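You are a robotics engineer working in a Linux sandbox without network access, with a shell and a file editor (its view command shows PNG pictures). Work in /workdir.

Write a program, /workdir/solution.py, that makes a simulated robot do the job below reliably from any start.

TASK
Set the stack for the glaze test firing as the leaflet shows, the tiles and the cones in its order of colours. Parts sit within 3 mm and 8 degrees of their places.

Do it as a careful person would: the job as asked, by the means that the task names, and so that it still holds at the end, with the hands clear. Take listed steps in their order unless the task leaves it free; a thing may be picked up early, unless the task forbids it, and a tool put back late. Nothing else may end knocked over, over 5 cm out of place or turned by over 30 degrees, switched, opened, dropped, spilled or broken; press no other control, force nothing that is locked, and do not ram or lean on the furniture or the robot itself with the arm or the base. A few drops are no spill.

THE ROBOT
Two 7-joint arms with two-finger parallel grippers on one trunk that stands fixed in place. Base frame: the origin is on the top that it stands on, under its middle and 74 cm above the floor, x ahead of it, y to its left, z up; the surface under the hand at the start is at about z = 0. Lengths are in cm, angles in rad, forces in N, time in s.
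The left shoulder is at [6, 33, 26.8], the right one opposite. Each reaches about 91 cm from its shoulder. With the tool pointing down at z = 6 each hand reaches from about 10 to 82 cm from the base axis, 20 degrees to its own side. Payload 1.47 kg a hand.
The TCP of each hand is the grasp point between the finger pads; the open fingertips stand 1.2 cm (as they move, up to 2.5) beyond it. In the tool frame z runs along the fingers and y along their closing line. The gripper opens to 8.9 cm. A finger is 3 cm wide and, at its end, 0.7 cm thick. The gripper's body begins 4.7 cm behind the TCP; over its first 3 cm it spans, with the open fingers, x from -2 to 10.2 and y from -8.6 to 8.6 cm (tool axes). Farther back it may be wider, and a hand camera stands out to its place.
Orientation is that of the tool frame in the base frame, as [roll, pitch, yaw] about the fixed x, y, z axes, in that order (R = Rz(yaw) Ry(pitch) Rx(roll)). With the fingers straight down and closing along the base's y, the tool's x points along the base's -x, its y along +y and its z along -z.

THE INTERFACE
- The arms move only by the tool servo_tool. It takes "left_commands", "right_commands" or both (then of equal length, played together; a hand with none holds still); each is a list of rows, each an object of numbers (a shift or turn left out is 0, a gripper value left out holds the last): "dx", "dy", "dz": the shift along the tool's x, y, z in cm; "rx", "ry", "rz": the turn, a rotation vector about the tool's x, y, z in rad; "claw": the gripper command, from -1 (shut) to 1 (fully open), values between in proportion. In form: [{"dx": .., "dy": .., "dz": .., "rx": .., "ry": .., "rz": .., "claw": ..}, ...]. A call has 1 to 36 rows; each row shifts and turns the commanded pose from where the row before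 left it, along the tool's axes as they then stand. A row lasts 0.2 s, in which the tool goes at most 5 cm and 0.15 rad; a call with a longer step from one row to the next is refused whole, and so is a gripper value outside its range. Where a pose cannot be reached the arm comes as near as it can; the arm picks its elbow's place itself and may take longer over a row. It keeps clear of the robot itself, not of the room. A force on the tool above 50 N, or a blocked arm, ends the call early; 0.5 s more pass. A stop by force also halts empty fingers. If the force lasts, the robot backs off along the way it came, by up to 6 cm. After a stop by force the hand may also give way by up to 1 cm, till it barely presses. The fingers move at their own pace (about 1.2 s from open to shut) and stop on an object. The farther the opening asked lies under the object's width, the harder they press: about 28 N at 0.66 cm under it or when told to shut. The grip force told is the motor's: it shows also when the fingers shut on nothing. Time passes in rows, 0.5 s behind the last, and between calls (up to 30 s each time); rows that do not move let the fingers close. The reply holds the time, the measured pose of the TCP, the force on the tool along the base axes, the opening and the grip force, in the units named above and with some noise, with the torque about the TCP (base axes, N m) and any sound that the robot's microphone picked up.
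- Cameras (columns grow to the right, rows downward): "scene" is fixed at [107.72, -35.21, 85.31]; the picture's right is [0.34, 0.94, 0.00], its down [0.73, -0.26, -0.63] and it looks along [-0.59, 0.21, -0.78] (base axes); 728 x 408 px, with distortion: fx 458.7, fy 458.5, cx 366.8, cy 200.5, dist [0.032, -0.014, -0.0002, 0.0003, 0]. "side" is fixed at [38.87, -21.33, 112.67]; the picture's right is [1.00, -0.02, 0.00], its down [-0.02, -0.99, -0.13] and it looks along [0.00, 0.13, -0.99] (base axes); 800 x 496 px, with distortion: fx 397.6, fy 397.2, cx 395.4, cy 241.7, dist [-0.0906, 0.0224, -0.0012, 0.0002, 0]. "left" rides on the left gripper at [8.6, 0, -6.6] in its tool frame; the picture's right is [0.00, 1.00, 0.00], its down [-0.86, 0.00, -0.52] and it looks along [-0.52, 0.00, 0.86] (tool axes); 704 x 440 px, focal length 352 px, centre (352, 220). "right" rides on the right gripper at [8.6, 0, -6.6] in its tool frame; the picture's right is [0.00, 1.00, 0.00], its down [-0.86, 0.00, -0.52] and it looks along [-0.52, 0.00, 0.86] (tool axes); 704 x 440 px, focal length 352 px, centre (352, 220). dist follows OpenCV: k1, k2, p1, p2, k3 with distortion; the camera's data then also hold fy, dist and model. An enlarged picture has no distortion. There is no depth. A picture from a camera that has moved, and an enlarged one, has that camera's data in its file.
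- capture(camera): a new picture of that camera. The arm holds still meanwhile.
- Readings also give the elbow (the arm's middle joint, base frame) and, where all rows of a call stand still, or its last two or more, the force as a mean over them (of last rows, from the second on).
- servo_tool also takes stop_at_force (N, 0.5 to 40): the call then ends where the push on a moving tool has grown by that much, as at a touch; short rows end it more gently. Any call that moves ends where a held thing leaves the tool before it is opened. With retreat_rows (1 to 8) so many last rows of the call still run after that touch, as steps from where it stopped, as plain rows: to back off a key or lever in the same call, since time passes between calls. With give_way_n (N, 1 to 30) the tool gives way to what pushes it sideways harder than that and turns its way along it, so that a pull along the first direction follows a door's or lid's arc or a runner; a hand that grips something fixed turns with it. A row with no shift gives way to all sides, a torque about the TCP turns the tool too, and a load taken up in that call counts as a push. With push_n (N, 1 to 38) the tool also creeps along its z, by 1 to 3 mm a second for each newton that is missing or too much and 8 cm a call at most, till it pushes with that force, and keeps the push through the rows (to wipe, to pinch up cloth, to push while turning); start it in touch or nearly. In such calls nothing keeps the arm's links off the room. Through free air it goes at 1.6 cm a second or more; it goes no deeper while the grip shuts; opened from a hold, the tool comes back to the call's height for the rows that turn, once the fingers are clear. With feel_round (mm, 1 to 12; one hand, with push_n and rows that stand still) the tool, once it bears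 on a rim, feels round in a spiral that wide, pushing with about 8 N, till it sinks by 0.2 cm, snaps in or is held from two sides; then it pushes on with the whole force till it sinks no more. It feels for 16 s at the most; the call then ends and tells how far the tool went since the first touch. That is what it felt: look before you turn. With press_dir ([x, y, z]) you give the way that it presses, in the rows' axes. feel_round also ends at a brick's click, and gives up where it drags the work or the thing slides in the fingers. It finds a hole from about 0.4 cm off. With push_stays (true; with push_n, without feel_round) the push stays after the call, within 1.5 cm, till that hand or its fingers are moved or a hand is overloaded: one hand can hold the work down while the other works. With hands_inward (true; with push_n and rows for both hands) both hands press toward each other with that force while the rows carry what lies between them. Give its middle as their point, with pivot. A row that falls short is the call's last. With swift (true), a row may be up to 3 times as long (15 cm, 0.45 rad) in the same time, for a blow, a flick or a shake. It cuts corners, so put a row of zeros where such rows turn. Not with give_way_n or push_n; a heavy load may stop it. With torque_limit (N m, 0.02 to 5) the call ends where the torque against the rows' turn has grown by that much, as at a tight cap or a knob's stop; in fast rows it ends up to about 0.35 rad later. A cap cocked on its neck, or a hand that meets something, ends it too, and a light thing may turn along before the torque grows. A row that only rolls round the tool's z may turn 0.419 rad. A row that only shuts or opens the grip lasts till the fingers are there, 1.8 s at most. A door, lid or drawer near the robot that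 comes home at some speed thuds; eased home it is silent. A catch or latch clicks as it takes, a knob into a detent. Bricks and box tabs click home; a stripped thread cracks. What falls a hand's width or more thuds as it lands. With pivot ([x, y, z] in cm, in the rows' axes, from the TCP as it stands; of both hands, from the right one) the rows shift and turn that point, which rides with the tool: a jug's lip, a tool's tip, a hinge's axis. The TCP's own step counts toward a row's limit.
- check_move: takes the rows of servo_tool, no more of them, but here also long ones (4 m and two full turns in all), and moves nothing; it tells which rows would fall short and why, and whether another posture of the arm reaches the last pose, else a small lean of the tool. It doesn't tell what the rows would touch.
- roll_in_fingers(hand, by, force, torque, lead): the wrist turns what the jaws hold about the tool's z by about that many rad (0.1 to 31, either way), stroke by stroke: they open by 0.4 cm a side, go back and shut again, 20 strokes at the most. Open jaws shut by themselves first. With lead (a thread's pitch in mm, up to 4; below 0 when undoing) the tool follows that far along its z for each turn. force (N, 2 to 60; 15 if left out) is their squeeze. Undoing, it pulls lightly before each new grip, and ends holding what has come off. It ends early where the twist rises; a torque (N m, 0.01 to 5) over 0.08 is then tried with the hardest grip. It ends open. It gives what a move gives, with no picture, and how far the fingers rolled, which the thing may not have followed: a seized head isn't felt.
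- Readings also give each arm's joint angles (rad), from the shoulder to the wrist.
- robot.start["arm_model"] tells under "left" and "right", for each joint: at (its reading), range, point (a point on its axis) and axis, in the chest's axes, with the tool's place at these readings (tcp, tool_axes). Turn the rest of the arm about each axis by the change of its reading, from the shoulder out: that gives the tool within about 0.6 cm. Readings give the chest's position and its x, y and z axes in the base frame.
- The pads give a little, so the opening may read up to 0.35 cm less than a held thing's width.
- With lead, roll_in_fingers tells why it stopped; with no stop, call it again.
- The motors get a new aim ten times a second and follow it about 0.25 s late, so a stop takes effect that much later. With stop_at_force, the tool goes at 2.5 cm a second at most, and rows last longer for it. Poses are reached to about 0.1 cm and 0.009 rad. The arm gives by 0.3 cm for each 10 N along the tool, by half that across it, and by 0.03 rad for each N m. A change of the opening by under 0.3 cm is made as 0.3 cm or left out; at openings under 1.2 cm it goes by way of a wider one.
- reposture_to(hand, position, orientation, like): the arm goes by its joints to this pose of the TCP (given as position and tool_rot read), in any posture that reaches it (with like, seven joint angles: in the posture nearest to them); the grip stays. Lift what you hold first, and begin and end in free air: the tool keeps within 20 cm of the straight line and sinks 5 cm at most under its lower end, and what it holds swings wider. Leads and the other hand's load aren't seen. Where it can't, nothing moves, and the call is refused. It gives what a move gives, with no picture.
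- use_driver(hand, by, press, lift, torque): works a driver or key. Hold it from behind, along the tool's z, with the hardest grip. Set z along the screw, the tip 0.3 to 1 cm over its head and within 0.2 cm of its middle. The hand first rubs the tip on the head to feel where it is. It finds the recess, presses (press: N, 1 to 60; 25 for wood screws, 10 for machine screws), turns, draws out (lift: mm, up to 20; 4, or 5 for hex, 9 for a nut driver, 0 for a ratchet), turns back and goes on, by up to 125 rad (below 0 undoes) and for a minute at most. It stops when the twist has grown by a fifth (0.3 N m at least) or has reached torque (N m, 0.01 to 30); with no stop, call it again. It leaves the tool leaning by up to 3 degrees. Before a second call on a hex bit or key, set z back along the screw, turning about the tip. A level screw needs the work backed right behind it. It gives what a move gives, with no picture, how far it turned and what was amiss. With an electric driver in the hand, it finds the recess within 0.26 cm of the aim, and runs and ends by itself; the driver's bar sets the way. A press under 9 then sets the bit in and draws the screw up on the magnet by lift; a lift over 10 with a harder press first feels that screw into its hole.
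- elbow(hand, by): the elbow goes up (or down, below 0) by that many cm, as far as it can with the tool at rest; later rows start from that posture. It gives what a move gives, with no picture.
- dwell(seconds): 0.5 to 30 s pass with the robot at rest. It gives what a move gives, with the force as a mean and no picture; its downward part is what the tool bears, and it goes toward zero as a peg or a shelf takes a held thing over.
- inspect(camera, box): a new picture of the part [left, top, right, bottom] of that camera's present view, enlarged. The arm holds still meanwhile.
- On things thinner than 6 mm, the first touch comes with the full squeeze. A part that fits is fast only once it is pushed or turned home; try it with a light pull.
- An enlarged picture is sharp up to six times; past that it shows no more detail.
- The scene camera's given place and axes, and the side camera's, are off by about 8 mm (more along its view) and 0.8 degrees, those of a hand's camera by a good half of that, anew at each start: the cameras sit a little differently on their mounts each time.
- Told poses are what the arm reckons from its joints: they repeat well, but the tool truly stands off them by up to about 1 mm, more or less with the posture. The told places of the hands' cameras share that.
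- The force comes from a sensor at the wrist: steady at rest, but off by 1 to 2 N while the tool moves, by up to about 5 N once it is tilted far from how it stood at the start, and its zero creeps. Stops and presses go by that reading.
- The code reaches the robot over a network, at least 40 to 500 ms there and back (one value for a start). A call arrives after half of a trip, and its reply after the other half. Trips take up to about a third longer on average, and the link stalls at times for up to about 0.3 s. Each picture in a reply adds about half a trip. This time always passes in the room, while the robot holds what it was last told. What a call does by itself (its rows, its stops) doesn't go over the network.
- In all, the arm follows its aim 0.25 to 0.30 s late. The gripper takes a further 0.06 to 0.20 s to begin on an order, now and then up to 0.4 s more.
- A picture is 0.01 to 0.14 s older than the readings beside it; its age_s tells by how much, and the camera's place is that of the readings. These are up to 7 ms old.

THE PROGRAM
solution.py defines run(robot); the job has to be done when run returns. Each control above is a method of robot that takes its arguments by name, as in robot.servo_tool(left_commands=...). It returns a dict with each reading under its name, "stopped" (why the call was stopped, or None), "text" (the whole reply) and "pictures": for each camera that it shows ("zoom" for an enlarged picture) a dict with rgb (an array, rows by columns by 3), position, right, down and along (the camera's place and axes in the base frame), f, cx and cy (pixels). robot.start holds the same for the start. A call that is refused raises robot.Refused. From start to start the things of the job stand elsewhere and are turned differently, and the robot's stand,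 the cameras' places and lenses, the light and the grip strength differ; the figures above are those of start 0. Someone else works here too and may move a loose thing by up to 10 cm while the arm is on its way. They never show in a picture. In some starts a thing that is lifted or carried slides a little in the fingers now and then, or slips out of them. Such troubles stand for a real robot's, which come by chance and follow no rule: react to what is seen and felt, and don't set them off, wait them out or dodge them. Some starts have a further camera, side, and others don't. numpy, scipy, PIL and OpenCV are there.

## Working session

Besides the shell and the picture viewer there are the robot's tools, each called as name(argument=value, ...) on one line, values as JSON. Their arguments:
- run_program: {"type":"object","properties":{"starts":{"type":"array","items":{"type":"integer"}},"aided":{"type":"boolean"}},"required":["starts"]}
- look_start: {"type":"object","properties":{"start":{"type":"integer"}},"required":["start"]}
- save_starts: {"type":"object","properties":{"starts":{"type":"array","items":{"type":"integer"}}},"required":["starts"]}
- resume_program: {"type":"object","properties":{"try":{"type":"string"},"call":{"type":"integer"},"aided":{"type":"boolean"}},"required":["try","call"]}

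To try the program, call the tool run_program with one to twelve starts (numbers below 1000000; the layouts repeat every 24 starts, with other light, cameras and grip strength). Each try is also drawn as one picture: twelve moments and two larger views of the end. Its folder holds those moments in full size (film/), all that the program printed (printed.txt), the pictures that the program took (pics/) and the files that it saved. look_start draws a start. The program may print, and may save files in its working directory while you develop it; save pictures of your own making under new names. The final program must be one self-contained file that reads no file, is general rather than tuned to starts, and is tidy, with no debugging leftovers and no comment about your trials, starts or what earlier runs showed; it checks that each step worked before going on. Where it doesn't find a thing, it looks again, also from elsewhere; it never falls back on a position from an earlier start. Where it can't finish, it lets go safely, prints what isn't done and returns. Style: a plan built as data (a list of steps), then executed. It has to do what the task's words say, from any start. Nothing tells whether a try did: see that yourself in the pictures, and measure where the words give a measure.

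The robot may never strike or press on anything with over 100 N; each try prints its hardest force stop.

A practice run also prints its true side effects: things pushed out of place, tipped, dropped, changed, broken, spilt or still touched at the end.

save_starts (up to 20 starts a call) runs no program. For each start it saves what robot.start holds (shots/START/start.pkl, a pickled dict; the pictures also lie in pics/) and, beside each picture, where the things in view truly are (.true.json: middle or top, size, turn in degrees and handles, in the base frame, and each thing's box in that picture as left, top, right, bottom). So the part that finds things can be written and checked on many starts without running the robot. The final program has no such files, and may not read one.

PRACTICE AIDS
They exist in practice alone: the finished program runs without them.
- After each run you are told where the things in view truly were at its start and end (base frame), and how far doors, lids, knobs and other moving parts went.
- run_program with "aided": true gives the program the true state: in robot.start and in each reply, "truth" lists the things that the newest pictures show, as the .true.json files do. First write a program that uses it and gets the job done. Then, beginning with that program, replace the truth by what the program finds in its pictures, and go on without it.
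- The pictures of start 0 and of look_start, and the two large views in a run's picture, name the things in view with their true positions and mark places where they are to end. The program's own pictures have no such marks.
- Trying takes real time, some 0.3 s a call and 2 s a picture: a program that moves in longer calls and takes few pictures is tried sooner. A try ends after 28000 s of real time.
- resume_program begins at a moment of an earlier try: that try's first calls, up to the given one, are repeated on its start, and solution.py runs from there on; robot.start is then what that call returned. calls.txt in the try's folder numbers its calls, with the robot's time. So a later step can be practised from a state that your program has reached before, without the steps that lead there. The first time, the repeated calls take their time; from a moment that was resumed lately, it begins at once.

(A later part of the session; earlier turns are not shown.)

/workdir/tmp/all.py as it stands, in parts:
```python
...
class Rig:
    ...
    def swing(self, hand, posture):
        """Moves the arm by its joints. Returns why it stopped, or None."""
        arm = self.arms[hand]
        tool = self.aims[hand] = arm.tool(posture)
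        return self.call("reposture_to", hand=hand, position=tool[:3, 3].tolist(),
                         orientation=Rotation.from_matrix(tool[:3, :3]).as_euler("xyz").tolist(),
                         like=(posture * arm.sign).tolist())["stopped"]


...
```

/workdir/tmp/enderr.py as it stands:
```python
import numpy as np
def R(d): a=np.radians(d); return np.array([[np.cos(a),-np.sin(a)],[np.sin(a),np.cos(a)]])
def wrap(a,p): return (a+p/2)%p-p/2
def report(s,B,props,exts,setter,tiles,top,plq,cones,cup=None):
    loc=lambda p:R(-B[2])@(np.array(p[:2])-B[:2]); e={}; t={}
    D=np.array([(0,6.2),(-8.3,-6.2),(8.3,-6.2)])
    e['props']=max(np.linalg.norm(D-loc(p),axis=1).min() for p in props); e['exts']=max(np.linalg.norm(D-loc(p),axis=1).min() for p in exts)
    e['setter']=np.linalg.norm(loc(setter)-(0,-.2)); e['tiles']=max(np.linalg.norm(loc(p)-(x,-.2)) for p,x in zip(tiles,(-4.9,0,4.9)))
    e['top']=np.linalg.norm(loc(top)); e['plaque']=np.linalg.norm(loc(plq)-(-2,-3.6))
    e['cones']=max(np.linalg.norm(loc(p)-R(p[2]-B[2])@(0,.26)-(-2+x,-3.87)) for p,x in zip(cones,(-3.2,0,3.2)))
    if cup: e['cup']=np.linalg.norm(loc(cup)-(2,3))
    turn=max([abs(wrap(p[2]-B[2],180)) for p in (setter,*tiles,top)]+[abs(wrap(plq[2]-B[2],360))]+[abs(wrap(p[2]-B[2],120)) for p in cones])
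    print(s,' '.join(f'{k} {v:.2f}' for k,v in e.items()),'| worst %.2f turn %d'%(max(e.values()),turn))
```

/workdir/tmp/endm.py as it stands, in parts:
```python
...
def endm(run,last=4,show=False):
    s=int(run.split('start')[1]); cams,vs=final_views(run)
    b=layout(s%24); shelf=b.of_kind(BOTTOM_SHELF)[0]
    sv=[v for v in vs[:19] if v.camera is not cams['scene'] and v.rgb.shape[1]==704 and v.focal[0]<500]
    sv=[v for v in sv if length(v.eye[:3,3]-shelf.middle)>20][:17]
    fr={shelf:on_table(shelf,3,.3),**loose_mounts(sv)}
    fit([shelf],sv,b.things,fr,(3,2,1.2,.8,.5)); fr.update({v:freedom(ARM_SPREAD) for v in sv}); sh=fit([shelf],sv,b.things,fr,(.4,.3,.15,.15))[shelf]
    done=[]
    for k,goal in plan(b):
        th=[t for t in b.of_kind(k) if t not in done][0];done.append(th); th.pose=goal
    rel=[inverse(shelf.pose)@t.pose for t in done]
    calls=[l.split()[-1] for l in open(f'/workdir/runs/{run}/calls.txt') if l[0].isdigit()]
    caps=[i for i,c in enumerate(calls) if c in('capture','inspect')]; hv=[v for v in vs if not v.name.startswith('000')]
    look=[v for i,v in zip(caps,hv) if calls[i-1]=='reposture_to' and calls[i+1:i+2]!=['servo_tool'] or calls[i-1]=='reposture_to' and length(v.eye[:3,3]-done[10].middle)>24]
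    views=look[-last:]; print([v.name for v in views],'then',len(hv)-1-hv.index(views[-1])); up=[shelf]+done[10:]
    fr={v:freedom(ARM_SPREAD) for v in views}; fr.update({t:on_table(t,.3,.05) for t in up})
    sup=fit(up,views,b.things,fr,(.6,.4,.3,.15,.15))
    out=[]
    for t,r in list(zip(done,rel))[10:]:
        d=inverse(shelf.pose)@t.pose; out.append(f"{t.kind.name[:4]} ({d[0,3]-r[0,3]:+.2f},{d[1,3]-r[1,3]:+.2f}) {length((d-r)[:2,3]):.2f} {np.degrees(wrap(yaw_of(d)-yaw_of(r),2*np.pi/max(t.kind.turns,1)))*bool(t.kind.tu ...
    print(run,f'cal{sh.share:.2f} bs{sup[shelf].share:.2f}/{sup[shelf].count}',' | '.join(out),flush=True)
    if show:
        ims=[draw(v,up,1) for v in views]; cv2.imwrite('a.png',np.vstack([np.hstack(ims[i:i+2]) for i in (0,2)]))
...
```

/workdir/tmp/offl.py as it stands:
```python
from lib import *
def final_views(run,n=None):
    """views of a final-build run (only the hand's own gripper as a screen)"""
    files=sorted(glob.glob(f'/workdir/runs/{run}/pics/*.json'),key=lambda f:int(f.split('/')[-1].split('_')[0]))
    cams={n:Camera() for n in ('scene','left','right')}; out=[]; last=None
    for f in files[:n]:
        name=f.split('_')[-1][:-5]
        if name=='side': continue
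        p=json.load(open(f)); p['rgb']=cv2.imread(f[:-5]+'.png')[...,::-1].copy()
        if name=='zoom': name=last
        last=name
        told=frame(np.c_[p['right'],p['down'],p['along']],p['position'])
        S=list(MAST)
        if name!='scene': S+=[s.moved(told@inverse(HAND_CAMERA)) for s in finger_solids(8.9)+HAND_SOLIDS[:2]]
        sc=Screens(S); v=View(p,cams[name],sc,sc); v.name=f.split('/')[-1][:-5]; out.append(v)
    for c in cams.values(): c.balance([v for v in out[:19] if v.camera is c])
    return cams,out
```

run_program(starts=[192,193,194,195,196,197,198,199,200,201,202,203])

```text
start 192: the program ran to its end; ended at 1062 s after 540 calls; force stops 0; side effects: none; picture: runs/037_start192/film.png
truly, at the start (base frame, cm): marked bottom shelf middle [35.4, -5.6, 0.8], turned 92.0 degrees; spigot prop middle [5.8, -7.4, 3.0], turned -79.0 degrees; prop extension middle [49.5, 15.2, 1.4], turned 164.0 degrees; spigot prop middle [31.4, -24.9, 3.0], turned -48.0 degrees; prop extension middle [9.3, -14.5, 1.4], turned 173.0 degrees; spigot prop middle [3.7, 7.9, 3.0], turned 34.0 degrees; prop extension middle [19.6, 29.1, 1.4], turned 22.0 degrees; slotted tile setter middle [15.6, 8.1, 1.0], turned 13.0 degrees; blue trial tile middle [18.6, 15.3, 3.6], turned -1.0 degrees; green trial tile middle [24.4, 15.3, 3.6], turned -1.0 degrees; red trial tile middle [12.8, 15.4, 3.6], turned -1.0 degrees; thin top shelf middle [68.7, 9.4, 3.3], turned 0.0 degrees; cone plaque middle [59.2, -11.4, 0.8], turned 86.0 degrees; yellow witness cone middle [84.6, 0.4, 3.0], turned -110.0 degrees; pink witness cone middle [87.5, -5.1, 3.0], turned -107.0 degrees; grey witness cone middle [68.7, -17.6, 3.0], turned 33.0 degrees
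truly, at the end (base frame, cm): marked bottom shelf middle [35.4, -5.6, 0.8], turned 92.0 degrees; spigot prop middle [42.0, -13.7, 4.6], turned -152.0 degrees; prop extension middle [41.9, -13.7, 8.0], turned 107.0 degrees; spigot prop middle [29.2, -5.8, 4.6], turned -91.0 degrees; prop extension middle [29.2, -5.7, 8.0], turned 99.0 degrees; spigot prop middle [41.2, 2.9, 4.6], turned -24.0 degrees; prop extension middle [41.2, 2.9, 8.0], turned -21.0 degrees; slotted tile setter middle [35.6, -5.5, 2.6], turned -88.0 degrees; blue trial tile middle [35.9, -10.3, 5.2], turned 93.0 degrees; green trial tile middle [35.7, -5.5, 5.2], turned 92.0 degrees; red trial tile middle [35.4, -0.5, 5.2], turned 94.0 degrees; thin top shelf middle [35.5, -5.6, 9.9], turned 92.0 degrees; cone plaque middle [39.1, -7.3, 11.1], turned 92.0 degrees; yellow witness cone middle [39.3, -10.6, 13.9], turned 92.0 degrees; pink witness cone middle [39.5, -7.5, 13.9], turned -148.0 degrees; grey witness cone middle [39.0, -4.1, 13.9], turned 92.0 degrees
prop 3: the prop is not where it was.
prop 3: the right hand falls short.
plaque: the plaque is not where it was.
The stack is set as the leaflet shows it.

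start 193: the program ran to its end; ended at 876 s after 475 calls; force stops 0; side effects: none; picture: runs/037_start193/film.png
truly, at the start (base frame, cm): marked bottom shelf middle [33.0, 1.2, 0.8], turned -97.0 degrees; spigot prop middle [15.3, 20.2, 3.0], turned -176.0 degrees; prop extension middle [8.2, 41.0, 1.4], turned 42.0 degrees; spigot prop middle [54.9, 33.6, 3.0], turned -92.0 degrees; prop extension middle [18.8, 3.7, 1.4], turned 166.0 degrees; spigot prop middle [29.1, 17.9, 3.0], turned 103.0 degrees; prop extension middle [22.7, 19.4, 1.4], turned 139.0 degrees; slotted tile setter middle [35.6, 41.4, 1.0], turned 18.0 degrees; blue trial tile middle [44.4, 24.2, 3.6], turned -88.0 degrees; green trial tile middle [44.6, 18.4, 3.6], turned -88.0 degrees; red trial tile middle [44.2, 30.0, 3.6], turned -88.0 degrees; thin top shelf middle [39.2, -28.0, 3.3], turned -91.0 degrees; cone plaque middle [14.2, -17.1, 0.8], turned -138.0 degrees; yellow witness cone middle [37.6, -45.2, 3.0], turned 66.0 degrees; pink witness cone middle [22.6, -23.7, 3.0], turned -78.0 degrees; grey witness cone middle [17.3, -34.5, 3.0], turned 94.0 degrees
truly, at the end (base frame, cm): marked bottom shelf middle [33.0, 1.2, 0.8], turned -97.0 degrees; spigot prop middle [28.0, 10.2, 4.6], turned -139.0 degrees; spigot prop middle [25.7, -6.3, 4.6], turned 171.0 degrees; prop extension middle [39.2, 0.4, 8.0], turned 174.0 degrees; spigot prop middle [39.2, 0.4, 4.6], turned 51.0 degrees; prop extension middle [28.0, 10.2, 8.0], turned 161.0 degrees; slotted tile setter middle [32.9, 1.2, 2.6], turned -98.0 degrees; blue trial tile middle [33.5, 6.0, 5.2], turned -97.0 degrees; green trial tile middle [32.9, 1.2, 5.2], turned -98.0 degrees; red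 trial tile middle [32.2, -3.7, 5.2], turned -98.0 degrees; thin top shelf middle [33.1, 1.1, 9.9], turned -97.0 degrees; cone plaque middle [29.8, 3.5, 11.1], turned -97.0 degrees; yellow witness cone middle [29.7, 6.6, 13.9], turned 142.0 degrees; pink witness cone middle [29.3, 3.8, 13.9], turned 22.0 degrees; grey witness cone middle [28.9, 0.1, 13.9], turned 143.0 degrees; trial cup middle [35.7, -1.3, 13.0], turned 156.0 degrees
The stack is set as the leaflet shows it.

start 194: the program ran to its end; ended at 893 s after 471 calls; force stops 0; side effects: none; picture: runs/037_start194/film.png
truly, at the start (base frame, cm): marked bottom shelf middle [26.9, 2.2, 0.8], turned -6.0 degrees; spigot prop middle [13.6, 22.5, 3.0], turned -160.0 degrees; prop extension middle [43.6, -4.2, 1.4], turned 50.0 degrees; spigot prop middle [53.4, 39.5, 3.0], turned -112.0 degrees; prop extension middle [13.7, 42.6, 1.4], turned -83.0 degrees; spigot prop middle [35.2, 36.0, 3.0], turned 149.0 degrees; prop extension middle [9.1, 12.8, 1.4], turned 74.0 degrees; slotted tile setter middle [35.1, 23.0, 1.0], turned -87.0 degrees; blue trial tile middle [43.5, 21.3, 3.6], turned -88.0 degrees; green trial tile middle [43.7, 15.5, 3.6], turned -88.0 degrees; red trial tile middle [43.3, 27.1, 3.6], turned -88.0 degrees; thin top shelf middle [37.0, -27.3, 3.3], turned -94.0 degrees; cone plaque middle [20.8, -15.0, 0.8], turned -47.0 degrees; yellow witness cone middle [6.6, -21.8, 3.0], turned -157.0 degrees; pink witness cone middle [29.9, -44.4, 3.0], turned -29.0 degrees; grey witness cone middle [17.0, -35.6, 3.0], turned 90.0 degrees
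truly, at the end (base frame, cm): marked bottom shelf middle [26.9, 2.2, 0.8], turned -6.0 degrees; spigot prop middle [27.6, 8.4, 4.6], turned -106.0 degrees; prop extension middle [18.1, -3.2, 8.0], turned 26.0 degrees; spigot prop middle [34.5, -4.9, 4.6], turned -161.0 degrees; prop extension middle [34.5, -4.8, 8.0], turned -44.0 degrees; spigot prop middle [18.1, -3.2, 4.6], turned 69.0 degrees; prop extension middle [27.6, 8.4, 8.0], turned 83.0 degrees; slotted tile setter middle [27.0, 1.9, 2.6], turned 174.0 degrees; green trial tile middle [27.0, 1.9, 5.2], turned -6.0 degrees; thin top shelf middle [27.0, 2.1, 9.9], turned -5.0 degrees; cone plaque middle [24.6, -1.2, 11.1], turned -5.0 degrees; yellow witness cone middle [21.2, -1.3, 13.9], turned 115.0 degrees; pink witness cone middle [24.3, -1.6, 13.9], turned 116.0 degrees; grey witness cone middle [27.4, -1.9, 13.9], turned 114.0 degrees; trial cup middle [29.3, 4.9, 13.0], turned 153.0 degrees; batten rest middle [37.0, -27.5, 1.4], turned -95.0 degrees
The stack is set as the leaflet shows it.

start 195: the program ran to its end; ended at 839 s after 473 calls; force stops 0; side effects: none; picture: runs/037_start195/film.png
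truly, at the start (base frame, cm): marked bottom shelf middle [25.1, -1.3, 0.8], turned 164.0 degrees; spigot prop middle [52.4, 26.0, 3.0], turned -30.0 degrees; prop extension middle [44.3, -3.0, 1.4], turned 97.0 degrees; spigot prop middle [6.1, 7.8, 3.0], turned 16.0 degrees; prop extension middle [30.2, 40.2, 1.4], turned 104.0 degrees; spigot prop middle [39.6, 41.7, 3.0], turned 35.0 degrees; prop extension middle [43.1, 7.0, 1.4], turned 174.0 degrees; slotted tile setter middle [36.0, 24.6, 1.0], turned -94.0 degrees; blue trial tile middle [42.9, 21.3, 3.6], turned -92.0 degrees; green trial tile middle [42.7, 15.5, 3.6], turned -92.0 degrees; red trial tile middle [43.1, 27.1, 3.6], turned -92.0 degrees; thin top shelf middle [39.8, -28.1, 3.3], turned -87.0 degrees; cone plaque middle [16.2, -23.1, 0.8], turned -5.0 degrees; yellow witness cone middle [22.2, -28.1, 3.0], turned 99.0 degrees; pink witness cone middle [16.1, -48.6, 3.0], turned -92.0 degrees; grey witness cone middle [24.1, -16.4, 3.0], turned -31.0 degrees
truly, at the end (base frame, cm): marked bottom shelf middle [25.1, -1.3, 0.8], turned 164.0 degrees; spigot prop middle [34.7, 2.3, 4.6], turned -91.0 degrees; prop extension middle [23.3, -7.2, 8.0], turned 141.0 degrees; spigot prop middle [23.3, -7.2, 4.6], turned -12.0 degrees; prop extension middle [18.9, 7.0, 8.0], turned 58.0 degrees; spigot prop middle [18.9, 7.0, 4.6], turned -41.0 degrees; prop extension middle [34.7, 2.3, 8.0], turned 173.0 degrees; slotted tile setter middle [25.1, -1.1, 2.6], turned -16.0 degrees; blue trial tile middle [29.8, -2.5, 5.2], turned -16.0 degrees; green trial tile middle [25.1, -1.1, 5.2], turned -17.0 degrees; red trial tile middle [20.4, 0.3, 5.2], turned 163.0 degrees; thin top shelf middle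 [25.1, -1.4, 9.9], turned -16.0 degrees; cone plaque middle [28.0, 1.5, 11.1], turned 164.0 degrees; yellow witness cone middle [31.0, 1.1, 13.9], turned 43.0 degrees; pink witness cone middle [28.3, 1.8, 13.9], turned -77.0 degrees; grey witness cone middle [25.2, 2.8, 13.9], turned -76.0 degrees
The stack is set as the leaflet shows it.

start 196: the program ran to its end; ended at 782 s after 433 calls; force stops 0; side effects: none; picture: runs/037_start196/film.png
truly, at the start (base frame, cm): marked bottom shelf middle [29.7, -18.4, 0.8], turned -92.0 degrees; spigot prop middle [15.1, -13.9, 3.0], turned 110.0 degrees; prop extension middle [43.1, -29.4, 1.4], turned 49.0 degrees; spigot prop middle [9.6, -6.5, 3.0], turned -91.0 degrees; prop extension middle [43.7, 23.1, 1.4], turned -54.0 degrees; spigot prop middle [58.7, 9.3, 3.0], turned 84.0 degrees; prop extension middle [36.9, 21.1, 1.4], turned 165.0 degrees; slotted tile setter middle [31.2, 5.6, 1.0], turned -129.0 degrees; blue trial tile middle [44.7, 9.4, 3.6], turned -96.0 degrees; green trial tile middle [44.2, 3.7, 3.6], turned -96.0 degrees; red trial tile middle [45.3, 15.2, 3.6], turned -96.0 degrees; thin top shelf middle [37.4, -46.1, 3.3], turned -102.0 degrees; cone plaque middle [20.3, -38.4, 0.8], turned -53.0 degrees; yellow witness cone middle [35.9, -62.5, 3.0], turned -22.0 degrees; pink witness cone middle [10.3, -18.8, 3.0], turned 50.0 degrees; grey witness cone middle [10.7, -58.2, 3.0], turned 150.0 degrees
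truly, at the end (base frame, cm): marked bottom shelf middle [29.7, -18.4, 0.8], turned -92.0 degrees; spigot prop middle [35.9, -18.6, 4.6], turned 77.0 degrees; prop extension middle [36.0, -18.6, 8.0], turned 61.0 degrees; spigot prop middle [23.8, -9.9, 4.6], turned -61.0 degrees; prop extension middle [23.2, -26.4, 8.0], turned 79.0 degrees; spigot prop middle [23.3, -26.5, 4.6], turned -69.0 degrees; prop extension middle [23.8, -9.9, 8.0], turned 148.0 degrees; slotted tile setter middle [29.5, -18.4, 2.6], turned -92.0 degrees; blue trial tile middle [29.8, -13.5, 5.2], turned -92.0 degrees; green trial tile middle [29.6, -18.4, 5.2], turned -92.0 degrees; red trial tile middle [29.3, -23.4, 5.2], turned -92.0 degrees; thin top shelf middle [29.8, -18.5, 9.9], turned -92.0 degrees; cone plaque middle [26.3, -16.4, 11.1], turned -93.0 degrees; yellow witness cone middle [26.1, -12.9, 13.9], turned 27.0 degrees; pink witness cone middle [25.9, -16.1, 13.9], turned 28.0 degrees; grey witness cone middle [26.0, -19.6, 13.9], turned -92.0 degrees
The stack is set as the leaflet shows it.

start 197: the program ran to its end; ended at 898 s after 519 calls; force stops 0; side effects: none; picture: runs/037_start197/film.png
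truly, at the start (base frame, cm): marked bottom shelf middle [31.1, 0.7, 0.8], turned -89.0 degrees; spigot prop middle [11.8, 23.0, 3.0], turned 37.0 degrees; prop extension middle [5.8, -7.7, 1.4], turned -150.0 degrees; spigot prop middle [36.1, 42.8, 3.0], turned -74.0 degrees; prop extension middle [25.6, 30.5, 1.4], turned -38.0 degrees; spigot prop middle [20.9, 40.8, 3.0], turned -154.0 degrees; prop extension middle [61.6, 26.1, 1.4], turned 149.0 degrees; slotted tile setter middle [30.5, 18.7, 1.0], turned 167.0 degrees; blue trial tile middle [43.4, 26.1, 3.6], turned -95.0 degrees; green trial tile middle [42.9, 20.3, 3.6], turned -95.0 degrees; red trial tile middle [44.0, 31.9, 3.6], turned -95.0 degrees; thin top shelf middle [39.1, -29.0, 3.3], turned -88.0 degrees; cone plaque middle [22.2, -20.4, 0.8], turned 101.0 degrees; yellow witness cone middle [15.4, -13.8, 3.0], turned 115.0 degrees; pink witness cone middle [43.6, -15.8, 3.0], turned 150.0 degrees; grey witness cone middle [20.9, -48.6, 3.0], turned 52.0 degrees
truly, at the end (base frame, cm): marked bottom shelf middle [31.1, 0.7, 0.8], turned -89.0 degrees; spigot prop middle [25.0, -7.7, 4.6], turned -149.0 degrees; prop extension middle [37.3, 0.7, 8.0], turned 8.0 degrees; spigot prop middle [24.8, 9.0, 4.6], turned -138.0 degrees; prop extension middle [25.1, -7.7, 8.0], turned 74.0 degrees; slotted tile setter middle [30.9, 0.8, 2.6], turned -90.0 degrees; blue trial tile middle [30.9, 5.6, 5.2], turned -89.0 degrees; green trial tile middle [30.9, 0.7, 5.2], turned -90.0 degrees; red trial tile middle [30.9, -4.2, 5.2], turned -90.0 degrees; thin top shelf middle [31.2, 0.7, 9.9], turned -89.0 degrees; cone plaque middle [27.5, 2.7, 11.1], turned -89.0 degrees; yellow witness cone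 middle [27.0, 5.7, 13.9], turned 151.0 degrees; pink witness cone middle [27.0, 2.5, 13.9], turned 151.0 degrees; grey witness cone middle [27.1, -0.7, 13.9], turned 151.0 degrees; trial cup middle [34.2, -1.3, 13.0], turned 121.0 degrees; wooden tile holder middle [43.4, 26.1, 1.0], turned -95.0 degrees
prop 1: the left hand was stopped: stopped in row 7 (left hand): the held thing left the tool; the commanded pose is now the measured one.
The prop has slipped out of the fingers.
prop 2: the left hand was stopped: stopped in row 8 (left hand): the held thing left the tool; the commanded pose is now the measured one.
The prop has slipped out of the fingers.
The stack is set as the leaflet shows it.

start 198: the program ran to its end; ended at 818 s after 436 calls; force stops 0; side effects: none; picture: runs/037_start198/film.png
truly, at the start (base frame, cm): marked bottom shelf middle [32.1, -0.6, 0.8], turned -89.0 degrees; spigot prop middle [45.2, 7.0, 3.0], turned -172.0 degrees; prop extension middle [33.5, 37.2, 1.4], turned -53.0 degrees; spigot prop middle [55.8, 23.8, 3.0], turned -97.0 degrees; prop extension middle [6.5, 23.4, 1.4], turned 137.0 degrees; spigot prop middle [12.4, 4.3, 3.0], turned 55.0 degrees; prop extension middle [20.2, 32.4, 1.4], turned 177.0 degrees; slotted tile setter middle [27.9, 25.8, 1.0], turned -85.0 degrees; blue trial tile middle [43.9, 24.1, 3.6], turned -89.0 degrees; green trial tile middle [44.0, 18.3, 3.6], turned -89.0 degrees; red trial tile middle [43.8, 29.9, 3.6], turned -89.0 degrees; thin top shelf middle [36.1, -29.6, 3.3], turned -93.0 degrees; cone plaque middle [21.1, -20.6, 0.8], turned -118.0 degrees; yellow witness cone middle [12.1, -3.3, 3.0], turned 176.0 degrees; pink witness cone middle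 [18.3, 3.3, 3.0], turned 135.0 degrees; grey witness cone middle [33.3, -48.3, 3.0], turned 111.0 degrees
truly, at the end (base frame, cm): marked bottom shelf middle [32.1, -0.6, 0.8], turned -89.0 degrees; spigot prop middle [38.4, -0.6, 4.6], turned 174.0 degrees; prop extension middle [26.0, -9.0, 8.0], turned -7.0 degrees; spigot prop middle [26.0, -9.0, 4.6], turned -171.0 degrees; prop extension middle [25.9, 7.6, 8.0], turned -133.0 degrees; spigot prop middle [25.8, 7.6, 4.6], turned 56.0 degrees; prop extension middle [38.4, -0.5, 8.0], turned -106.0 degrees; slotted tile setter middle [31.9, -0.6, 2.6], turned -89.0 degrees; blue trial tile middle [31.8, 4.3, 5.2], turned -88.0 degrees; green trial tile middle [31.8, -0.7, 5.2], turned -89.0 degrees; red trial tile middle [32.0, -5.5, 5.2], turned -89.0 degrees; thin top shelf middle [32.1, -0.7, 9.9], turned -89.0 degrees; cone plaque middle [28.4, 1.3, 11.1], turned -88.0 degrees; yellow witness cone middle [27.9, 4.2, 13.9], turned 152.0 degrees; pink witness cone middle [28.4, 1.4, 13.9], turned -88.0 degrees; grey witness cone middle [28.1, -2.2, 13.9], turned 152.0 degrees
The stack is set as the leaflet shows it.

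start 199: the program ran to its end; ended at 932 s after 439 calls; force stops 0; side effects: none; picture: runs/037_start199/film.png
truly, at the start (base frame, cm): marked bottom shelf middle [24.3, 9.4, 0.8], turned 1.0 degrees; spigot prop middle [25.6, 24.6, 3.0], turned 12.0 degrees; prop extension middle [48.8, -3.2, 1.4], turned 90.0 degrees; spigot prop middle [48.8, 49.8, 3.0], turned 111.0 degrees; prop extension middle [24.8, 47.9, 1.4], turned -177.0 degrees; spigot prop middle [25.9, 34.6, 3.0], turned 89.0 degrees; prop extension middle [7.7, 22.4, 1.4], turned -35.0 degrees; slotted tile setter middle [36.5, 36.2, 1.0], turned 86.0 degrees; blue trial tile middle [44.5, 23.3, 3.6], turned -90.0 degrees; green trial tile middle [44.5, 17.5, 3.6], turned -90.0 degrees; red trial tile middle [44.4, 29.1, 3.6], turned -90.0 degrees; thin top shelf middle [38.6, -23.7, 3.3], turned -93.0 degrees; cone plaque middle [30.9, -42.6, 0.8], turned -87.0 degrees; yellow witness cone middle [31.8, -5.3, 3.0], turned 88.0 degrees; pink witness cone middle [27.4, -10.1, 3.0], turned 167.0 degrees; grey witness cone middle [7.4, -5.9, 3.0], turned -79.0 degrees
truly, at the end (base frame, cm): marked bottom shelf middle [24.3, 9.4, 0.8], turned 1.0 degrees; spigot prop middle [24.3, 15.5, 4.6], turned 13.0 degrees; prop extension middle [16.3, 2.9, 8.0], turned 121.0 degrees; spigot prop middle [32.7, 3.3, 4.6], turned 53.0 degrees; prop extension middle [32.7, 3.3, 8.0], turned -161.0 degrees; spigot prop middle [16.2, 2.9, 4.6], turned 105.0 degrees; prop extension middle [24.3, 15.5, 8.0], turned -34.0 degrees; slotted tile setter middle [24.4, 9.2, 2.6], turned 1.0 degrees; blue trial tile middle [19.4, 9.1, 5.2], turned -179.0 degrees; green trial tile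 middle [24.3, 9.2, 5.2], turned -179.0 degrees; red trial tile middle [29.3, 9.2, 5.2], turned -179.0 degrees; thin top shelf middle [24.4, 9.3, 9.9], turned -179.0 degrees; cone plaque middle [22.5, 5.7, 11.1], turned 1.0 degrees; yellow witness cone middle [19.0, 5.3, 13.9], turned 121.0 degrees; pink witness cone middle [22.3, 5.4, 13.9], turned 121.0 degrees; grey witness cone middle [25.7, 5.8, 13.9], turned 3.0 degrees
The stack is set as the leaflet shows it.

start 200: the program ran to its end; ended at 1152 s after 559 calls; force stops 0; side effects: none; picture: runs/037_start200/film.png
truly, at the start (base frame, cm): marked bottom shelf middle [57.1, -3.7, 0.8], turned 74.0 degrees; spigot prop middle [40.6, -19.4, 3.0], turned 19.0 degrees; prop extension middle [36.0, 0.6, 1.4], turned -72.0 degrees; spigot prop middle [25.5, 2.1, 3.0], turned -98.0 degrees; prop extension middle [31.7, 9.1, 1.4], turned -30.0 degrees; spigot prop middle [35.1, 21.4, 3.0], turned -87.0 degrees; prop extension middle [28.9, -21.2, 1.4], turned -28.0 degrees; slotted tile setter middle [29.8, -7.5, 1.0], turned 25.0 degrees; blue trial tile middle [32.7, 15.2, 3.6], turned 2.0 degrees; green trial tile middle [38.5, 15.4, 3.6], turned 2.0 degrees; red trial tile middle [26.9, 15.1, 3.6], turned 2.0 degrees; thin top shelf middle [85.2, 5.2, 3.3], turned 4.0 degrees; cone plaque middle [73.9, -22.3, 0.8], turned -104.0 degrees; yellow witness cone middle [76.2, 17.0, 3.0], turned -77.0 degrees; pink witness cone middle [93.7, -26.1, 3.0], turned 169.0 degrees; grey witness cone middle [85.7, -22.8, 3.0], turned 89.0 degrees
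truly, at the end (base frame, cm): marked bottom shelf middle [57.1, -3.7, 0.8], turned 74.0 degrees; spigot prop middle [51.2, -2.0, 4.6], turned 33.0 degrees; prop extension middle [51.1, -2.1, 8.0], turned -74.0 degrees; spigot prop middle [60.7, -13.5, 4.6], turned -174.0 degrees; prop extension middle [65.4, 2.6, 8.0], turned -106.0 degrees; spigot prop middle [65.3, 2.6, 4.6], turned -134.0 degrees; prop extension middle [60.7, -13.5, 8.0], turned 1.0 degrees; slotted tile setter middle [57.4, -3.8, 2.6], turned 73.0 degrees; blue trial tile middle [56.0, -8.5, 5.2], turned -107.0 degrees; green trial tile middle [57.4, -3.7, 5.2], turned -107.0 degrees; red trial tile middle [58.9, 0.9, 5.2], turned 74.0 degrees; thin top shelf middle [57.1, -3.6, 9.9], turned 74.0 degrees; cone plaque middle [59.9, -6.6, 11.1], turned 74.0 degrees; yellow witness cone middle [59.5, -9.5, 13.9], turned -46.0 degrees; pink witness cone middle [60.3, -6.4, 13.9], turned -46.0 degrees; grey witness cone middle [61.1, -3.8, 13.9], turned -166.0 degrees
The stack is set as the leaflet shows it.

start 201: the program ran to its end; ended at 872 s after 458 calls; force stops 0; side effects: none; picture: runs/037_start201/film.png
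truly, at the start (base frame, cm): marked bottom shelf middle [57.7, 3.7, 0.8], turned 0.0 degrees; spigot prop middle [20.3, 5.3, 3.0], turned 29.0 degrees; prop extension middle [36.1, 29.0, 1.4], turned -68.0 degrees; spigot prop middle [34.0, -20.7, 3.0], turned 168.0 degrees; prop extension middle [49.0, -15.0, 1.4], turned -140.0 degrees; spigot prop middle [24.1, -4.6, 3.0], turned -41.0 degrees; prop extension middle [53.4, -24.0, 1.4], turned 101.0 degrees; slotted tile setter middle [35.8, -1.7, 1.0], turned -18.0 degrees; blue trial tile middle [31.1, 15.8, 3.6], turned 3.0 degrees; green trial tile middle [36.9, 16.1, 3.6], turned 3.0 degrees; red trial tile middle [25.3, 15.5, 3.6], turned 3.0 degrees; thin top shelf middle [84.4, 8.2, 3.3], turned -5.0 degrees; cone plaque middle [81.2, -15.3, 0.8], turned 114.0 degrees; yellow witness cone middle [79.4, -6.3, 3.0], turned 28.0 degrees; pink witness cone middle [61.5, -19.0, 3.0], turned 2.0 degrees; grey witness cone middle [74.2, -14.3, 3.0], turned -32.0 degrees
truly, at the end (base frame, cm): marked bottom shelf middle [57.7, 3.7, 0.8], turned 0.0 degrees; spigot prop middle [66.1, -2.5, 4.6], turned -61.0 degrees; prop extension middle [66.1, -2.5, 8.0], turned -128.0 degrees; spigot prop middle [49.4, -2.4, 4.6], turned -163.0 degrees; prop extension middle [57.8, 9.9, 8.0], turned -111.0 degrees; spigot prop middle [57.7, 9.9, 4.6], turned 5.0 degrees; prop extension middle [49.4, -2.4, 8.0], turned 130.0 degrees; slotted tile setter middle [57.7, 3.5, 2.6], turned 0.0 degrees; blue trial tile middle [52.9, 3.5, 5.2], turned 0.0 degrees; green trial tile middle [57.7, 3.5, 5.2], turned 0.0 degrees; red trial tile middle [62.6, 3.5, 5.2], turned 0.0 degrees; thin top shelf middle [57.8, 3.7, 9.9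], turned 0.0 degrees; cone plaque middle [55.8, 0.1, 11.1], turned 0.0 degrees; yellow witness cone middle [52.6, 0.1, 13.9], turned 1.0 degrees; pink witness cone middle [55.9, 0.1, 13.9], turned 0.0 degrees; grey witness cone middle [59.0, 0.0, 13.9], turned 0.0 degrees
prop 1: the prop is not where it was.
The stack is set as the leaflet shows it.

start 202: the program ran to its end; ended at 879 s after 499 calls; force stops 0; side effects: none; picture: runs/037_start202/film.png
truly, at the start (base frame, cm): marked bottom shelf middle [45.6, -5.1, 0.8], turned -90.0 degrees; spigot prop middle [41.4, 10.8, 3.0], turned -51.0 degrees; prop extension middle [32.7, 30.5, 1.4], turned 29.0 degrees; spigot prop middle [13.1, 10.1, 3.0], turned 78.0 degrees; prop extension middle [7.8, 3.0, 1.4], turned 68.0 degrees; spigot prop middle [11.0, 22.7, 3.0], turned 69.0 degrees; prop extension middle [50.2, 11.1, 1.4], turned -8.0 degrees; slotted tile setter middle [24.0, -3.0, 1.0], turned -119.0 degrees; blue trial tile middle [26.6, 12.7, 3.6], turned -2.0 degrees; green trial tile middle [32.4, 12.5, 3.6], turned -2.0 degrees; red trial tile middle [20.8, 12.9, 3.6], turned -2.0 degrees; thin top shelf middle [80.9, 7.2, 3.3], turned 14.0 degrees; cone plaque middle [71.5, -11.8, 0.8], turned 86.0 degrees; yellow witness cone middle [52.5, -20.8, 3.0], turned -95.0 degrees; pink witness cone middle [59.6, -20.3, 3.0], turned 179.0 degrees; grey witness cone middle [86.1, -15.6, 3.0], turned 103.0 degrees
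truly, at the end (base frame, cm): marked bottom shelf middle [45.6, -5.1, 0.8], turned -90.0 degrees; spigot prop middle [51.9, -5.0, 4.6], turned -95.0 degrees; prop extension middle [39.3, 3.3, 8.0], turned -45.0 degrees; spigot prop middle [39.4, 3.3, 4.6], turned 63.0 degrees; prop extension middle [39.5, -13.4, 8.0], turned 23.0 degrees; spigot prop middle [39.5, -13.4, 4.6], turned -22.0 degrees; prop extension middle [51.9, -5.0, 8.0], turned 8.0 degrees; slotted tile setter middle [45.4, -5.0, 2.6], turned -89.0 degrees; blue trial tile middle [45.3, -0.1, 5.2], turned -90.0 degrees; green trial tile middle [45.4, -5.0, 5.2], turned -89.0 degrees; red trial tile middle [45.4, -10.0, 5.2], turned -89.0 degrees; thin top shelf middle [45.6, -5.1, 9.9], turned 91.0 degrees; cone plaque middle [42.0, -3.1, 11.1], turned -90.0 degrees; yellow witness cone middle [41.9, 0.1, 13.9], turned -90.0 degrees; pink witness cone middle [41.6, -3.3, 13.9], turned 150.0 degrees; grey witness cone middle [41.6, -6.6, 13.9], turned 150.0 degrees
extension 3: the right hand falls short.
The stack is set as the leaflet shows it.

start 203: the program ran to its end; ended at 976 s after 475 calls; force stops 0; side effects: none; picture: runs/037_start203/film.png
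truly, at the start (base frame, cm): marked bottom shelf middle [35.4, 10.7, 0.8], turned -104.0 degrees; spigot prop middle [51.4, 47.5, 3.0], turned -134.0 degrees; prop extension middle [12.6, 40.0, 1.4], turned -166.0 degrees; spigot prop middle [15.4, 11.2, 3.0], turned 142.0 degrees; prop extension middle [38.8, 51.5, 1.4], turned -75.0 degrees; spigot prop middle [18.1, 47.4, 3.0], turned -159.0 degrees; prop extension middle [19.7, 33.1, 1.4], turned 37.0 degrees; slotted tile setter middle [32.8, 43.8, 1.0], turned 89.0 degrees; blue trial tile middle [43.9, 36.3, 3.6], turned -98.0 degrees; green trial tile middle [43.1, 30.6, 3.6], turned -98.0 degrees; red trial tile middle [44.6, 42.1, 3.6], turned -98.0 degrees; thin top shelf middle [39.5, -17.3, 3.3], turned -91.0 degrees; cone plaque middle [12.7, -0.6, 0.8], turned -103.0 degrees; yellow witness cone middle [18.4, -13.4, 3.0], turned 31.0 degrees; pink witness cone middle [8.1, -19.1, 3.0], turned 45.0 degrees; grey witness cone middle [36.6, -32.3, 3.0], turned -3.0 degrees
truly, at the end (base frame, cm): marked bottom shelf middle [35.4, 10.7, 0.8], turned -104.0 degrees; spigot prop middle [27.3, 4.2, 4.6], turned 151.0 degrees; spigot prop middle [41.4, 9.1, 4.6], turned 127.0 degrees; prop extension middle [27.3, 4.3, 8.0], turned -164.0 degrees; prop extension middle [41.5, 9.1, 8.0], turned 98.0 degrees; slotted tile setter middle [35.2, 10.7, 2.6], turned 76.0 degrees; blue trial tile middle [36.4, 15.5, 5.2], turned -104.0 degrees; green trial tile middle [35.2, 10.7, 5.2], turned -104.0 degrees; red trial tile middle [34.0, 6.0, 5.2], turned -105.0 degrees; thin top shelf middle [35.4, 10.7, 9.9], turned -104.0 degrees; cone plaque middle [32.4, 13.6, 11.1], turned -104.0 degrees; yellow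 witness cone middle [33.1, 16.7, 13.9], turned -105.0 degrees; pink witness cone middle [32.3, 13.5, 13.9], turned -104.0 degrees; grey witness cone middle [31.6, 10.4, 13.9], turned -105.0 degrees; trial cup middle [37.7, 8.0, 13.0], turned -176.0 degrees; wooden tile holder middle [43.9, 36.3, 1.0], turned -98.0 degrees
Choosing another viewpoint: the right arm does not get there.
plaque: the right hand was stopped: stopped in row 6 (right hand): the held thing left the tool; the commanded pose is now the measured one.
The plaque has slipped out of the fingers.
The stack is set as the leaflet shows it.
```

```bash
cd /workdir && cat > tmp/end37.py <<'EOF'
from enderr import *
report(192,(35.4,-5.6,92),[(42,-13.7),(29.2,-5.8),(41.2,2.9)],[(41.9,-13.7),(29.2,-5.7),(41.2,2.9)],(35.6,-5.5,-88),[(35.9,-10.3,93),(35.7,-5.5,92),(35.4,-.5,94)],(35.5,-5.6,92),(39.1,-7.3,92),[(39.3,-10.6,92),(39.5,-7.5,-148),(39,-4.1,92)])
report(193,(33,1.2,-97),[(28,10.2),(25.7,-6.3),(39.2,.4)],[(39.2,.4),(28,10.2)],(32.9,1.2,-98),[(33.5,6,-97),(32.9,1.2,-98),(32.2,-3.7,-98)],(33.1,1.1,-97),(29.8,3.5,-97),[(29.7,6.6,142),(29.3,3.8,22),(28.9,.1,143)],(35.7,-1.3))
report(194,(26.9,2.2,-6),[(27.6,8.4),(34.5,-4.9),(18.1,-3.2)],[(18.1,-3.2),(34.5,-4.8),(27.6,8.4)],(27,1.9,174),[(27-4.873,1.9+.512,-6),(27,1.9,-6),(27+4.873,1.9-.512,-6)],(27,2.1,-5),(24.6,-1.2,-5),[(21.2,-1.3,115),(24.3,-1.6,116),(27.4,-1.9,114)],(29.3,4.9))
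report(195,(25.1,-1.3,164),[(34.7,2.3),(23.3,-7.2),(18.9,7)],[(23.3,-7.2),(18.9,7),(34.7,2.3)],(25.1,-1.1,-16),[(29.8,-2.5,-16),(25.1,-1.1,-17),(20.4,.3,163)],(25.1,-1.4,-16),(28,1.5,164),[(31,1.1,43),(28.3,1.8,-77),(25.2,2.8,-76)])
report(196,(29.7,-18.4,-92),[(35.9,-18.6),(23.8,-9.9),(23.3,-26.5)],[(36,-18.6),(23.2,-26.4),(23.8,-9.9)],(29.5,-18.4,-92),[(29.8,-13.5,-92),(29.6,-18.4,-92),(29.3,-23.4,-92)],(29.8,-18.5,-92),(26.3,-16.4,-93),[(26.1,-12.9,27),(25.9,-16.1,28),(26,-19.6,-92)])
report(197,(31.1,.7,-89),[(25,-7.7),(24.8,9)],[(37.3,.7),(25.1,-7.7)],(30.9,.8,-90),[(30.9,5.6,-89),(30.9,.7,-90),(30.9,-4.2,-90)],(31.2,.7,-89),(27.5,2.7,-89),[(27,5.7,151),(27,2.5,151),(27.1,-.7,151)],(34.2,-1.3))
report(198,(32.1,-.6,-89),[(38.4,-.6),(26,-9),(25.8,7.6)],[(26,-9),(25.9,7.6),(38.4,-.5)],(31.9,-.6,-89),[(31.8,4.3,-88),(31.8,-.7,-89),(32,-5.5,-89)],(32.1,-.7,-89),(28.4,1.3,-88),[(27.9,4.2,152),(28.4,1.4,-88),(28.1,-2.2,152)])
report(199,(24.3,9.4,1),[(24.3,15.5),(32.7,3.3),(16.2,2.9)],[(16.3,2.9),(32.7,3.3),(24.3,15.5)],(24.4,9.2,1),[(19.4,9.1,-179),(24.3,9.2,-179),(29.3,9.2,-179)],(24.4,9.3,-179),(22.5,5.7,1),[(19,5.3,121),(22.3,5.4,121),(25.7,5.8,3)])
report(200,(57.1,-3.7,74),[(51.2,-2),(60.7,-13.5),(65.3,2.6)],[(51.1,-2.1),(65.4,2.6),(60.7,-13.5)],(57.4,-3.8,73),[(56,-8.5,-107),(57.4,-3.7,-107),(58.9,.9,74)],(57.1,-3.6,74),(59.9,-6.6,74),[(59.5,-9.5,-46),(60.3,-6.4,-46),(61.1,-3.8,-166)])
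report(201,(57.7,3.7,0),[(66.1,-2.5),(49.4,-2.4),(57.7,9.9)],[(66.1,-2.5),(57.8,9.9),(49.4,-2.4)],(57.7,3.5,0),[(52.9,3.5,0),(57.7,3.5,0),(62.6,3.5,0)],(57.8,3.7,0),(55.8,.1,0),[(52.6,.1,1),(55.9,.1,0),(59,0,0)])
report(202,(45.6,-5.1,-90),[(51.9,-5),(39.4,3.3),(39.5,-13.4)],[(39.3,3.3),(39.5,-13.4),(51.9,-5)],(45.4,-5,-89),[(45.3,-.1,-90),(45.4,-5,-89),(45.4,-10,-89)],(45.6,-5.1,91),(42,-3.1,-90),[(41.9,.1,-90),(41.6,-3.3,150),(41.6,-6.6,150)])
report(203,(35.4,10.7,-104),[(27.3,4.2),(41.4,9.1)],[(27.3,4.3),(41.5,9.1)],(35.2,10.7,76),[(36.4,15.5,-104),(35.2,10.7,-104),(34,6,-105)],(35.4,10.7,-104),(32.4,13.6,-104),[(33.1,16.7,-105),(32.3,13.5,-104),(31.6,10.4,-105)],(37.7,8))
EOF
cd tmp && python end37.py; ls ../runs/037_start192 ../runs/037_start192/film
```

```text
192 props 0.12 exts 0.12 setter 0.09 tiles 0.23 top 0.10 plaque 0.18 cones 0.19 | worst 0.23 turn 2
193 props 0.14 exts 0.14 setter 0.10 tiles 0.13 top 0.14 plaque 0.18 cones 0.18 cup 0.15 | worst 0.18 turn 1
194 props 0.14 exts 0.14 setter 0.16 tiles 0.16 top 0.14 plaque 0.07 cones 0.14 cup 0.12 | worst 0.16 turn 2
195 props 0.11 exts 0.11 setter 0.06 tiles 0.08 top 0.10 plaque 0.11 cones 0.13 | worst 0.13 turn 1
196 props 0.09 exts 0.11 setter 0.01 tiles 0.13 top 0.14 plaque 0.18 cones 0.21 | worst 0.21 turn 1
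197 props 0.12 exts 0.11 setter 0.10 tiles 0.09 top 0.10 plaque 0.07 cones 0.12 cup 0.08 | worst 0.12 turn 1
198 props 0.15 exts 0.14 setter 0.00 tiles 0.14 top 0.10 plaque 0.08 cones 0.16 | worst 0.16 turn 1
199 props 0.18 exts 0.25 setter 0.10 tiles 0.13 top 0.14 plaque 0.15 cones 0.16 | worst 0.25 turn 2
200 props 0.13 exts 0.13 setter 0.12 tiles 0.26 top 0.10 plaque 0.11 cones 0.19 | worst 0.26 turn 1
201 props 0.10 exts 0.10 setter 0.00 tiles 0.10 top 0.10 plaque 0.10 cones 0.20 | worst 0.20 turn 1
202 props 0.14 exts 0.14 setter 0.10 tiles 0.14 top 0.00 plaque 0.00 cones 0.09 | worst 0.14 turn 1
203 props 0.10 exts 0.17 setter 0.05 tiles 0.05 top 0.00 plaque 0.09 cones 0.10 cup 0.13 | worst 0.17 turn 1
../runs/037_start192:
calls.txt
film
film.png
pics
printed.txt
solution.py

../runs/037_start192/film:
00_0s.png
01_48s.png
02_80s.png
03_136s.png
04_197s.png
05_251s.png
06_352s.png
07_437s.png
08_604s.png
09_829s.png
10_924s.png
11_1062s.png
```

```bash
cd /workdir/tmp && timeout 550 python endm.py 037 2>&1 | grep -v "^\["
```

```text
037_start192 cal0.94 bs0.94/577 top  (-0.00,-0.09) 0.09 -0.2d s0.98 | plaq (+0.12,-0.01) 0.12 +0.0d s0.90 | yell (+0.03,-0.06) 0.06 +0.4d s0.87 | pink (+0.14,-0.03) 0.14 +0.4d s0.80 | grey (+0.17,-0.05) 0.18 +0.3d s0.80 | cup (+0.07,-0.14) 0.16 -0.0d s0.94
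037_start193 cal0.93 bs0.89/810 top  (+0.05,+0.05) 0.07 +0.0d s0.96 | plaq (+0.12,+0.04) 0.13 -0.0d s0.87 | yell (+0.05,+0.01) 0.05 +0.1d s0.83 | pink (+0.10,-0.01) 0.11 -0.5d s0.77 | grey (+0.14,+0.08) 0.16 -0.2d s0.79 | cup (+0.06,-0.06) 0.09 +0.0d s0.96
037_start194 cal0.96 bs0.88/586 top  (+0.06,-0.11) 0.13 +0.4d s0.98 | plaq (+0.02,-0.02) 0.03 +0.5d s0.87 | yell (+0.06,-0.04) 0.07 +0.5d s0.83 | pink (-0.04,-0.02) 0.04 +1.1d s0.84 | grey (-0.02,-0.01) 0.02 +0.3d s0.82 | cup (+0.09,-0.03) 0.09 -0.0d s0.96
037_start195 cal0.92 bs0.95/466 top  (-0.05,+0.10) 0.11 -0.0d s0.99 | plaq (-0.04,+0.11) 0.12 -0.2d s0.88 | yell (-0.10,+0.11) 0.14 -1.0d s0.84 | pink (-0.07,+0.17) 0.19 -0.2d s0.80 | grey (-0.03,+0.11) 0.11 -0.3d s0.83 | cup (-0.01,+0.14) 0.14 -0.0d s0.95
037_start196 cal0.95 bs0.93/759 top  (+0.05,+0.01) 0.05 -0.1d s0.97 | plaq (+0.10,+0.04) 0.11 -0.6d s0.85 | yell (+0.11,+0.13) 0.17 -0.8d s0.81 | pink (+0.10,+0.08) 0.13 +0.4d s0.80 | grey (+0.17,-0.05) 0.17 -0.3d s0.83 | cup (-0.06,-0.00) 0.06 -0.0d s0.93
037_start197 cal0.94 bs0.93/644 top  (+0.04,+0.06) 0.07 +0.0d s0.98 | plaq (-0.00,-0.01) 0.01 -0.1d s0.85 | yell (-0.09,-0.03) 0.09 -0.6d s0.82 | pink (-0.05,-0.03) 0.06 -0.8d s0.81 | grey (-0.05,-0.04) 0.06 -0.5d s0.81 | cup (+0.02,+0.07) 0.07 +0.0d s0.96
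037_start198 cal0.95 bs0.94/528 top  (+0.04,+0.01) 0.05 -0.1d s0.98 | plaq (+0.03,+0.00) 0.03 +0.6d s0.80 | yell (+0.08,-0.09) 0.13 +1.8d s0.81 | pink (-0.07,-0.04) 0.08 +1.2d s0.83 | grey (+0.07,+0.00) 0.07 +1.5d s0.85 | cup (+0.09,-0.05) 0.10 -0.0d s0.94
037_start199 cal0.95 bs0.93/775 top  (+0.03,-0.03) 0.05 +0.1d s0.97 | plaq (+0.04,+0.02) 0.05 -0.1d s0.85 | yell (+0.02,+0.12) 0.13 +0.5d s0.86 | pink (+0.08,+0.08) 0.11 +0.8d s0.79 | grey (+0.05,+0.03) 0.06 +2.4d s0.75 | cup (-0.12,-0.02) 0.12 +0.0d s0.92
037_start200 cal0.92 bs0.87/577 top  (+0.05,-0.02) 0.06 +0.2d s0.95 | plaq (+0.00,+0.18) 0.18 -0.2d s0.84 | yell (+0.08,+0.15) 0.17 -1.2d s0.76 | pink (+0.03,+0.24) 0.25 -0.5d s0.78 | grey (+0.06,+0.12) 0.13 +1.9d s0.77 | cup (+0.15,-0.07) 0.16 -0.0d s0.94
037_start201 cal0.94 bs0.91/621 top  (+0.06,-0.03) 0.07 +0.0d s0.94 | plaq (+0.15,+0.00) 0.15 +0.3d s0.87 | yell (+0.17,+0.02) 0.17 +0.4d s0.84 | pink (+0.22,-0.02) 0.22 +0.1d s0.82 | grey (+0.09,-0.03) 0.09 -0.4d s0.86 | cup (-0.02,-0.06) 0.06 +0.0d s0.95
037_start202 cal0.95 bs0.90/572 top  (-0.04,+0.02) 0.04 +0.1d s0.98 | plaq (-0.01,+0.03) 0.03 -0.2d s0.92 | yell (-0.08,+0.02) 0.09 -0.8d s0.88 | pink (-0.08,-0.01) 0.08 +0.3d s0.84 | grey (+0.01,-0.04) 0.04 -0.0d s0.87 | cup (-0.14,-0.04) 0.15 -0.0d s0.95
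037_start203 cal0.95 bs0.87/689 top  (-0.02,-0.04) 0.04 +0.0d s0.97 | plaq (-0.05,-0.03) 0.06 +0.2d s0.93 | yell (-0.08,-0.13) 0.15 -0.2d s0.78 | pink (+0.03,-0.11) 0.11 +0.2d s0.75 | grey (-0.04,+0.02) 0.04 -0.4d s0.80 | cup (+0.05,-0.08) 0.09 -0.0d s0.95
```

```bash
cd /workdir/tmp && cat > end37v.py <<'EOF'
from offl import *
rows=[]
for s in range(192,204):
    run=f'037_start{s}'
    cams,vs=final_views(run)
    calls=[l.split()[-1] for l in open(f'/workdir/runs/{run}/calls.txt') if l[0].isdigit()]
    caps=[i for i,c in enumerate(calls) if c in('capture','inspect')]; hv=[v for v in vs if not v.name.startswith('000')]
    look=[v for i,v in zip(caps,hv) if calls[i-1]=='reposture_to'][-4:]
    if s in (193,194,197,203):
        ims=[]
        for v in look:
            im=cv2.resize(np.ascontiguousarray(v.rgb[:,:,::-1]).astype(np.uint8),(480,300)); cv2.putText(im,f'{s} {v.name}',(5,18),0,.55,(0,0,255),2); ims.append(im)
        rows.append(np.hstack(ims))
cv2.imwrite('a.png',np.vstack(rows))
ims=[]
for s in range(192,204):
    f=sorted(glob.glob(f'/workdir/runs/037_start{s}/film/*.png'))[-1]; im=cv2.resize(cv2.imread(f),(560,314)); cv2.putText(im,str(s),(5,22),0,.7,(0,0,255),2); ims.append(im)
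cv2.imwrite('b.png',np.vstack([np.hstack(ims[i:i+3]) for i in range(0,12,3)]))
EOF
python end37v.py
```

```text
(no output)
```

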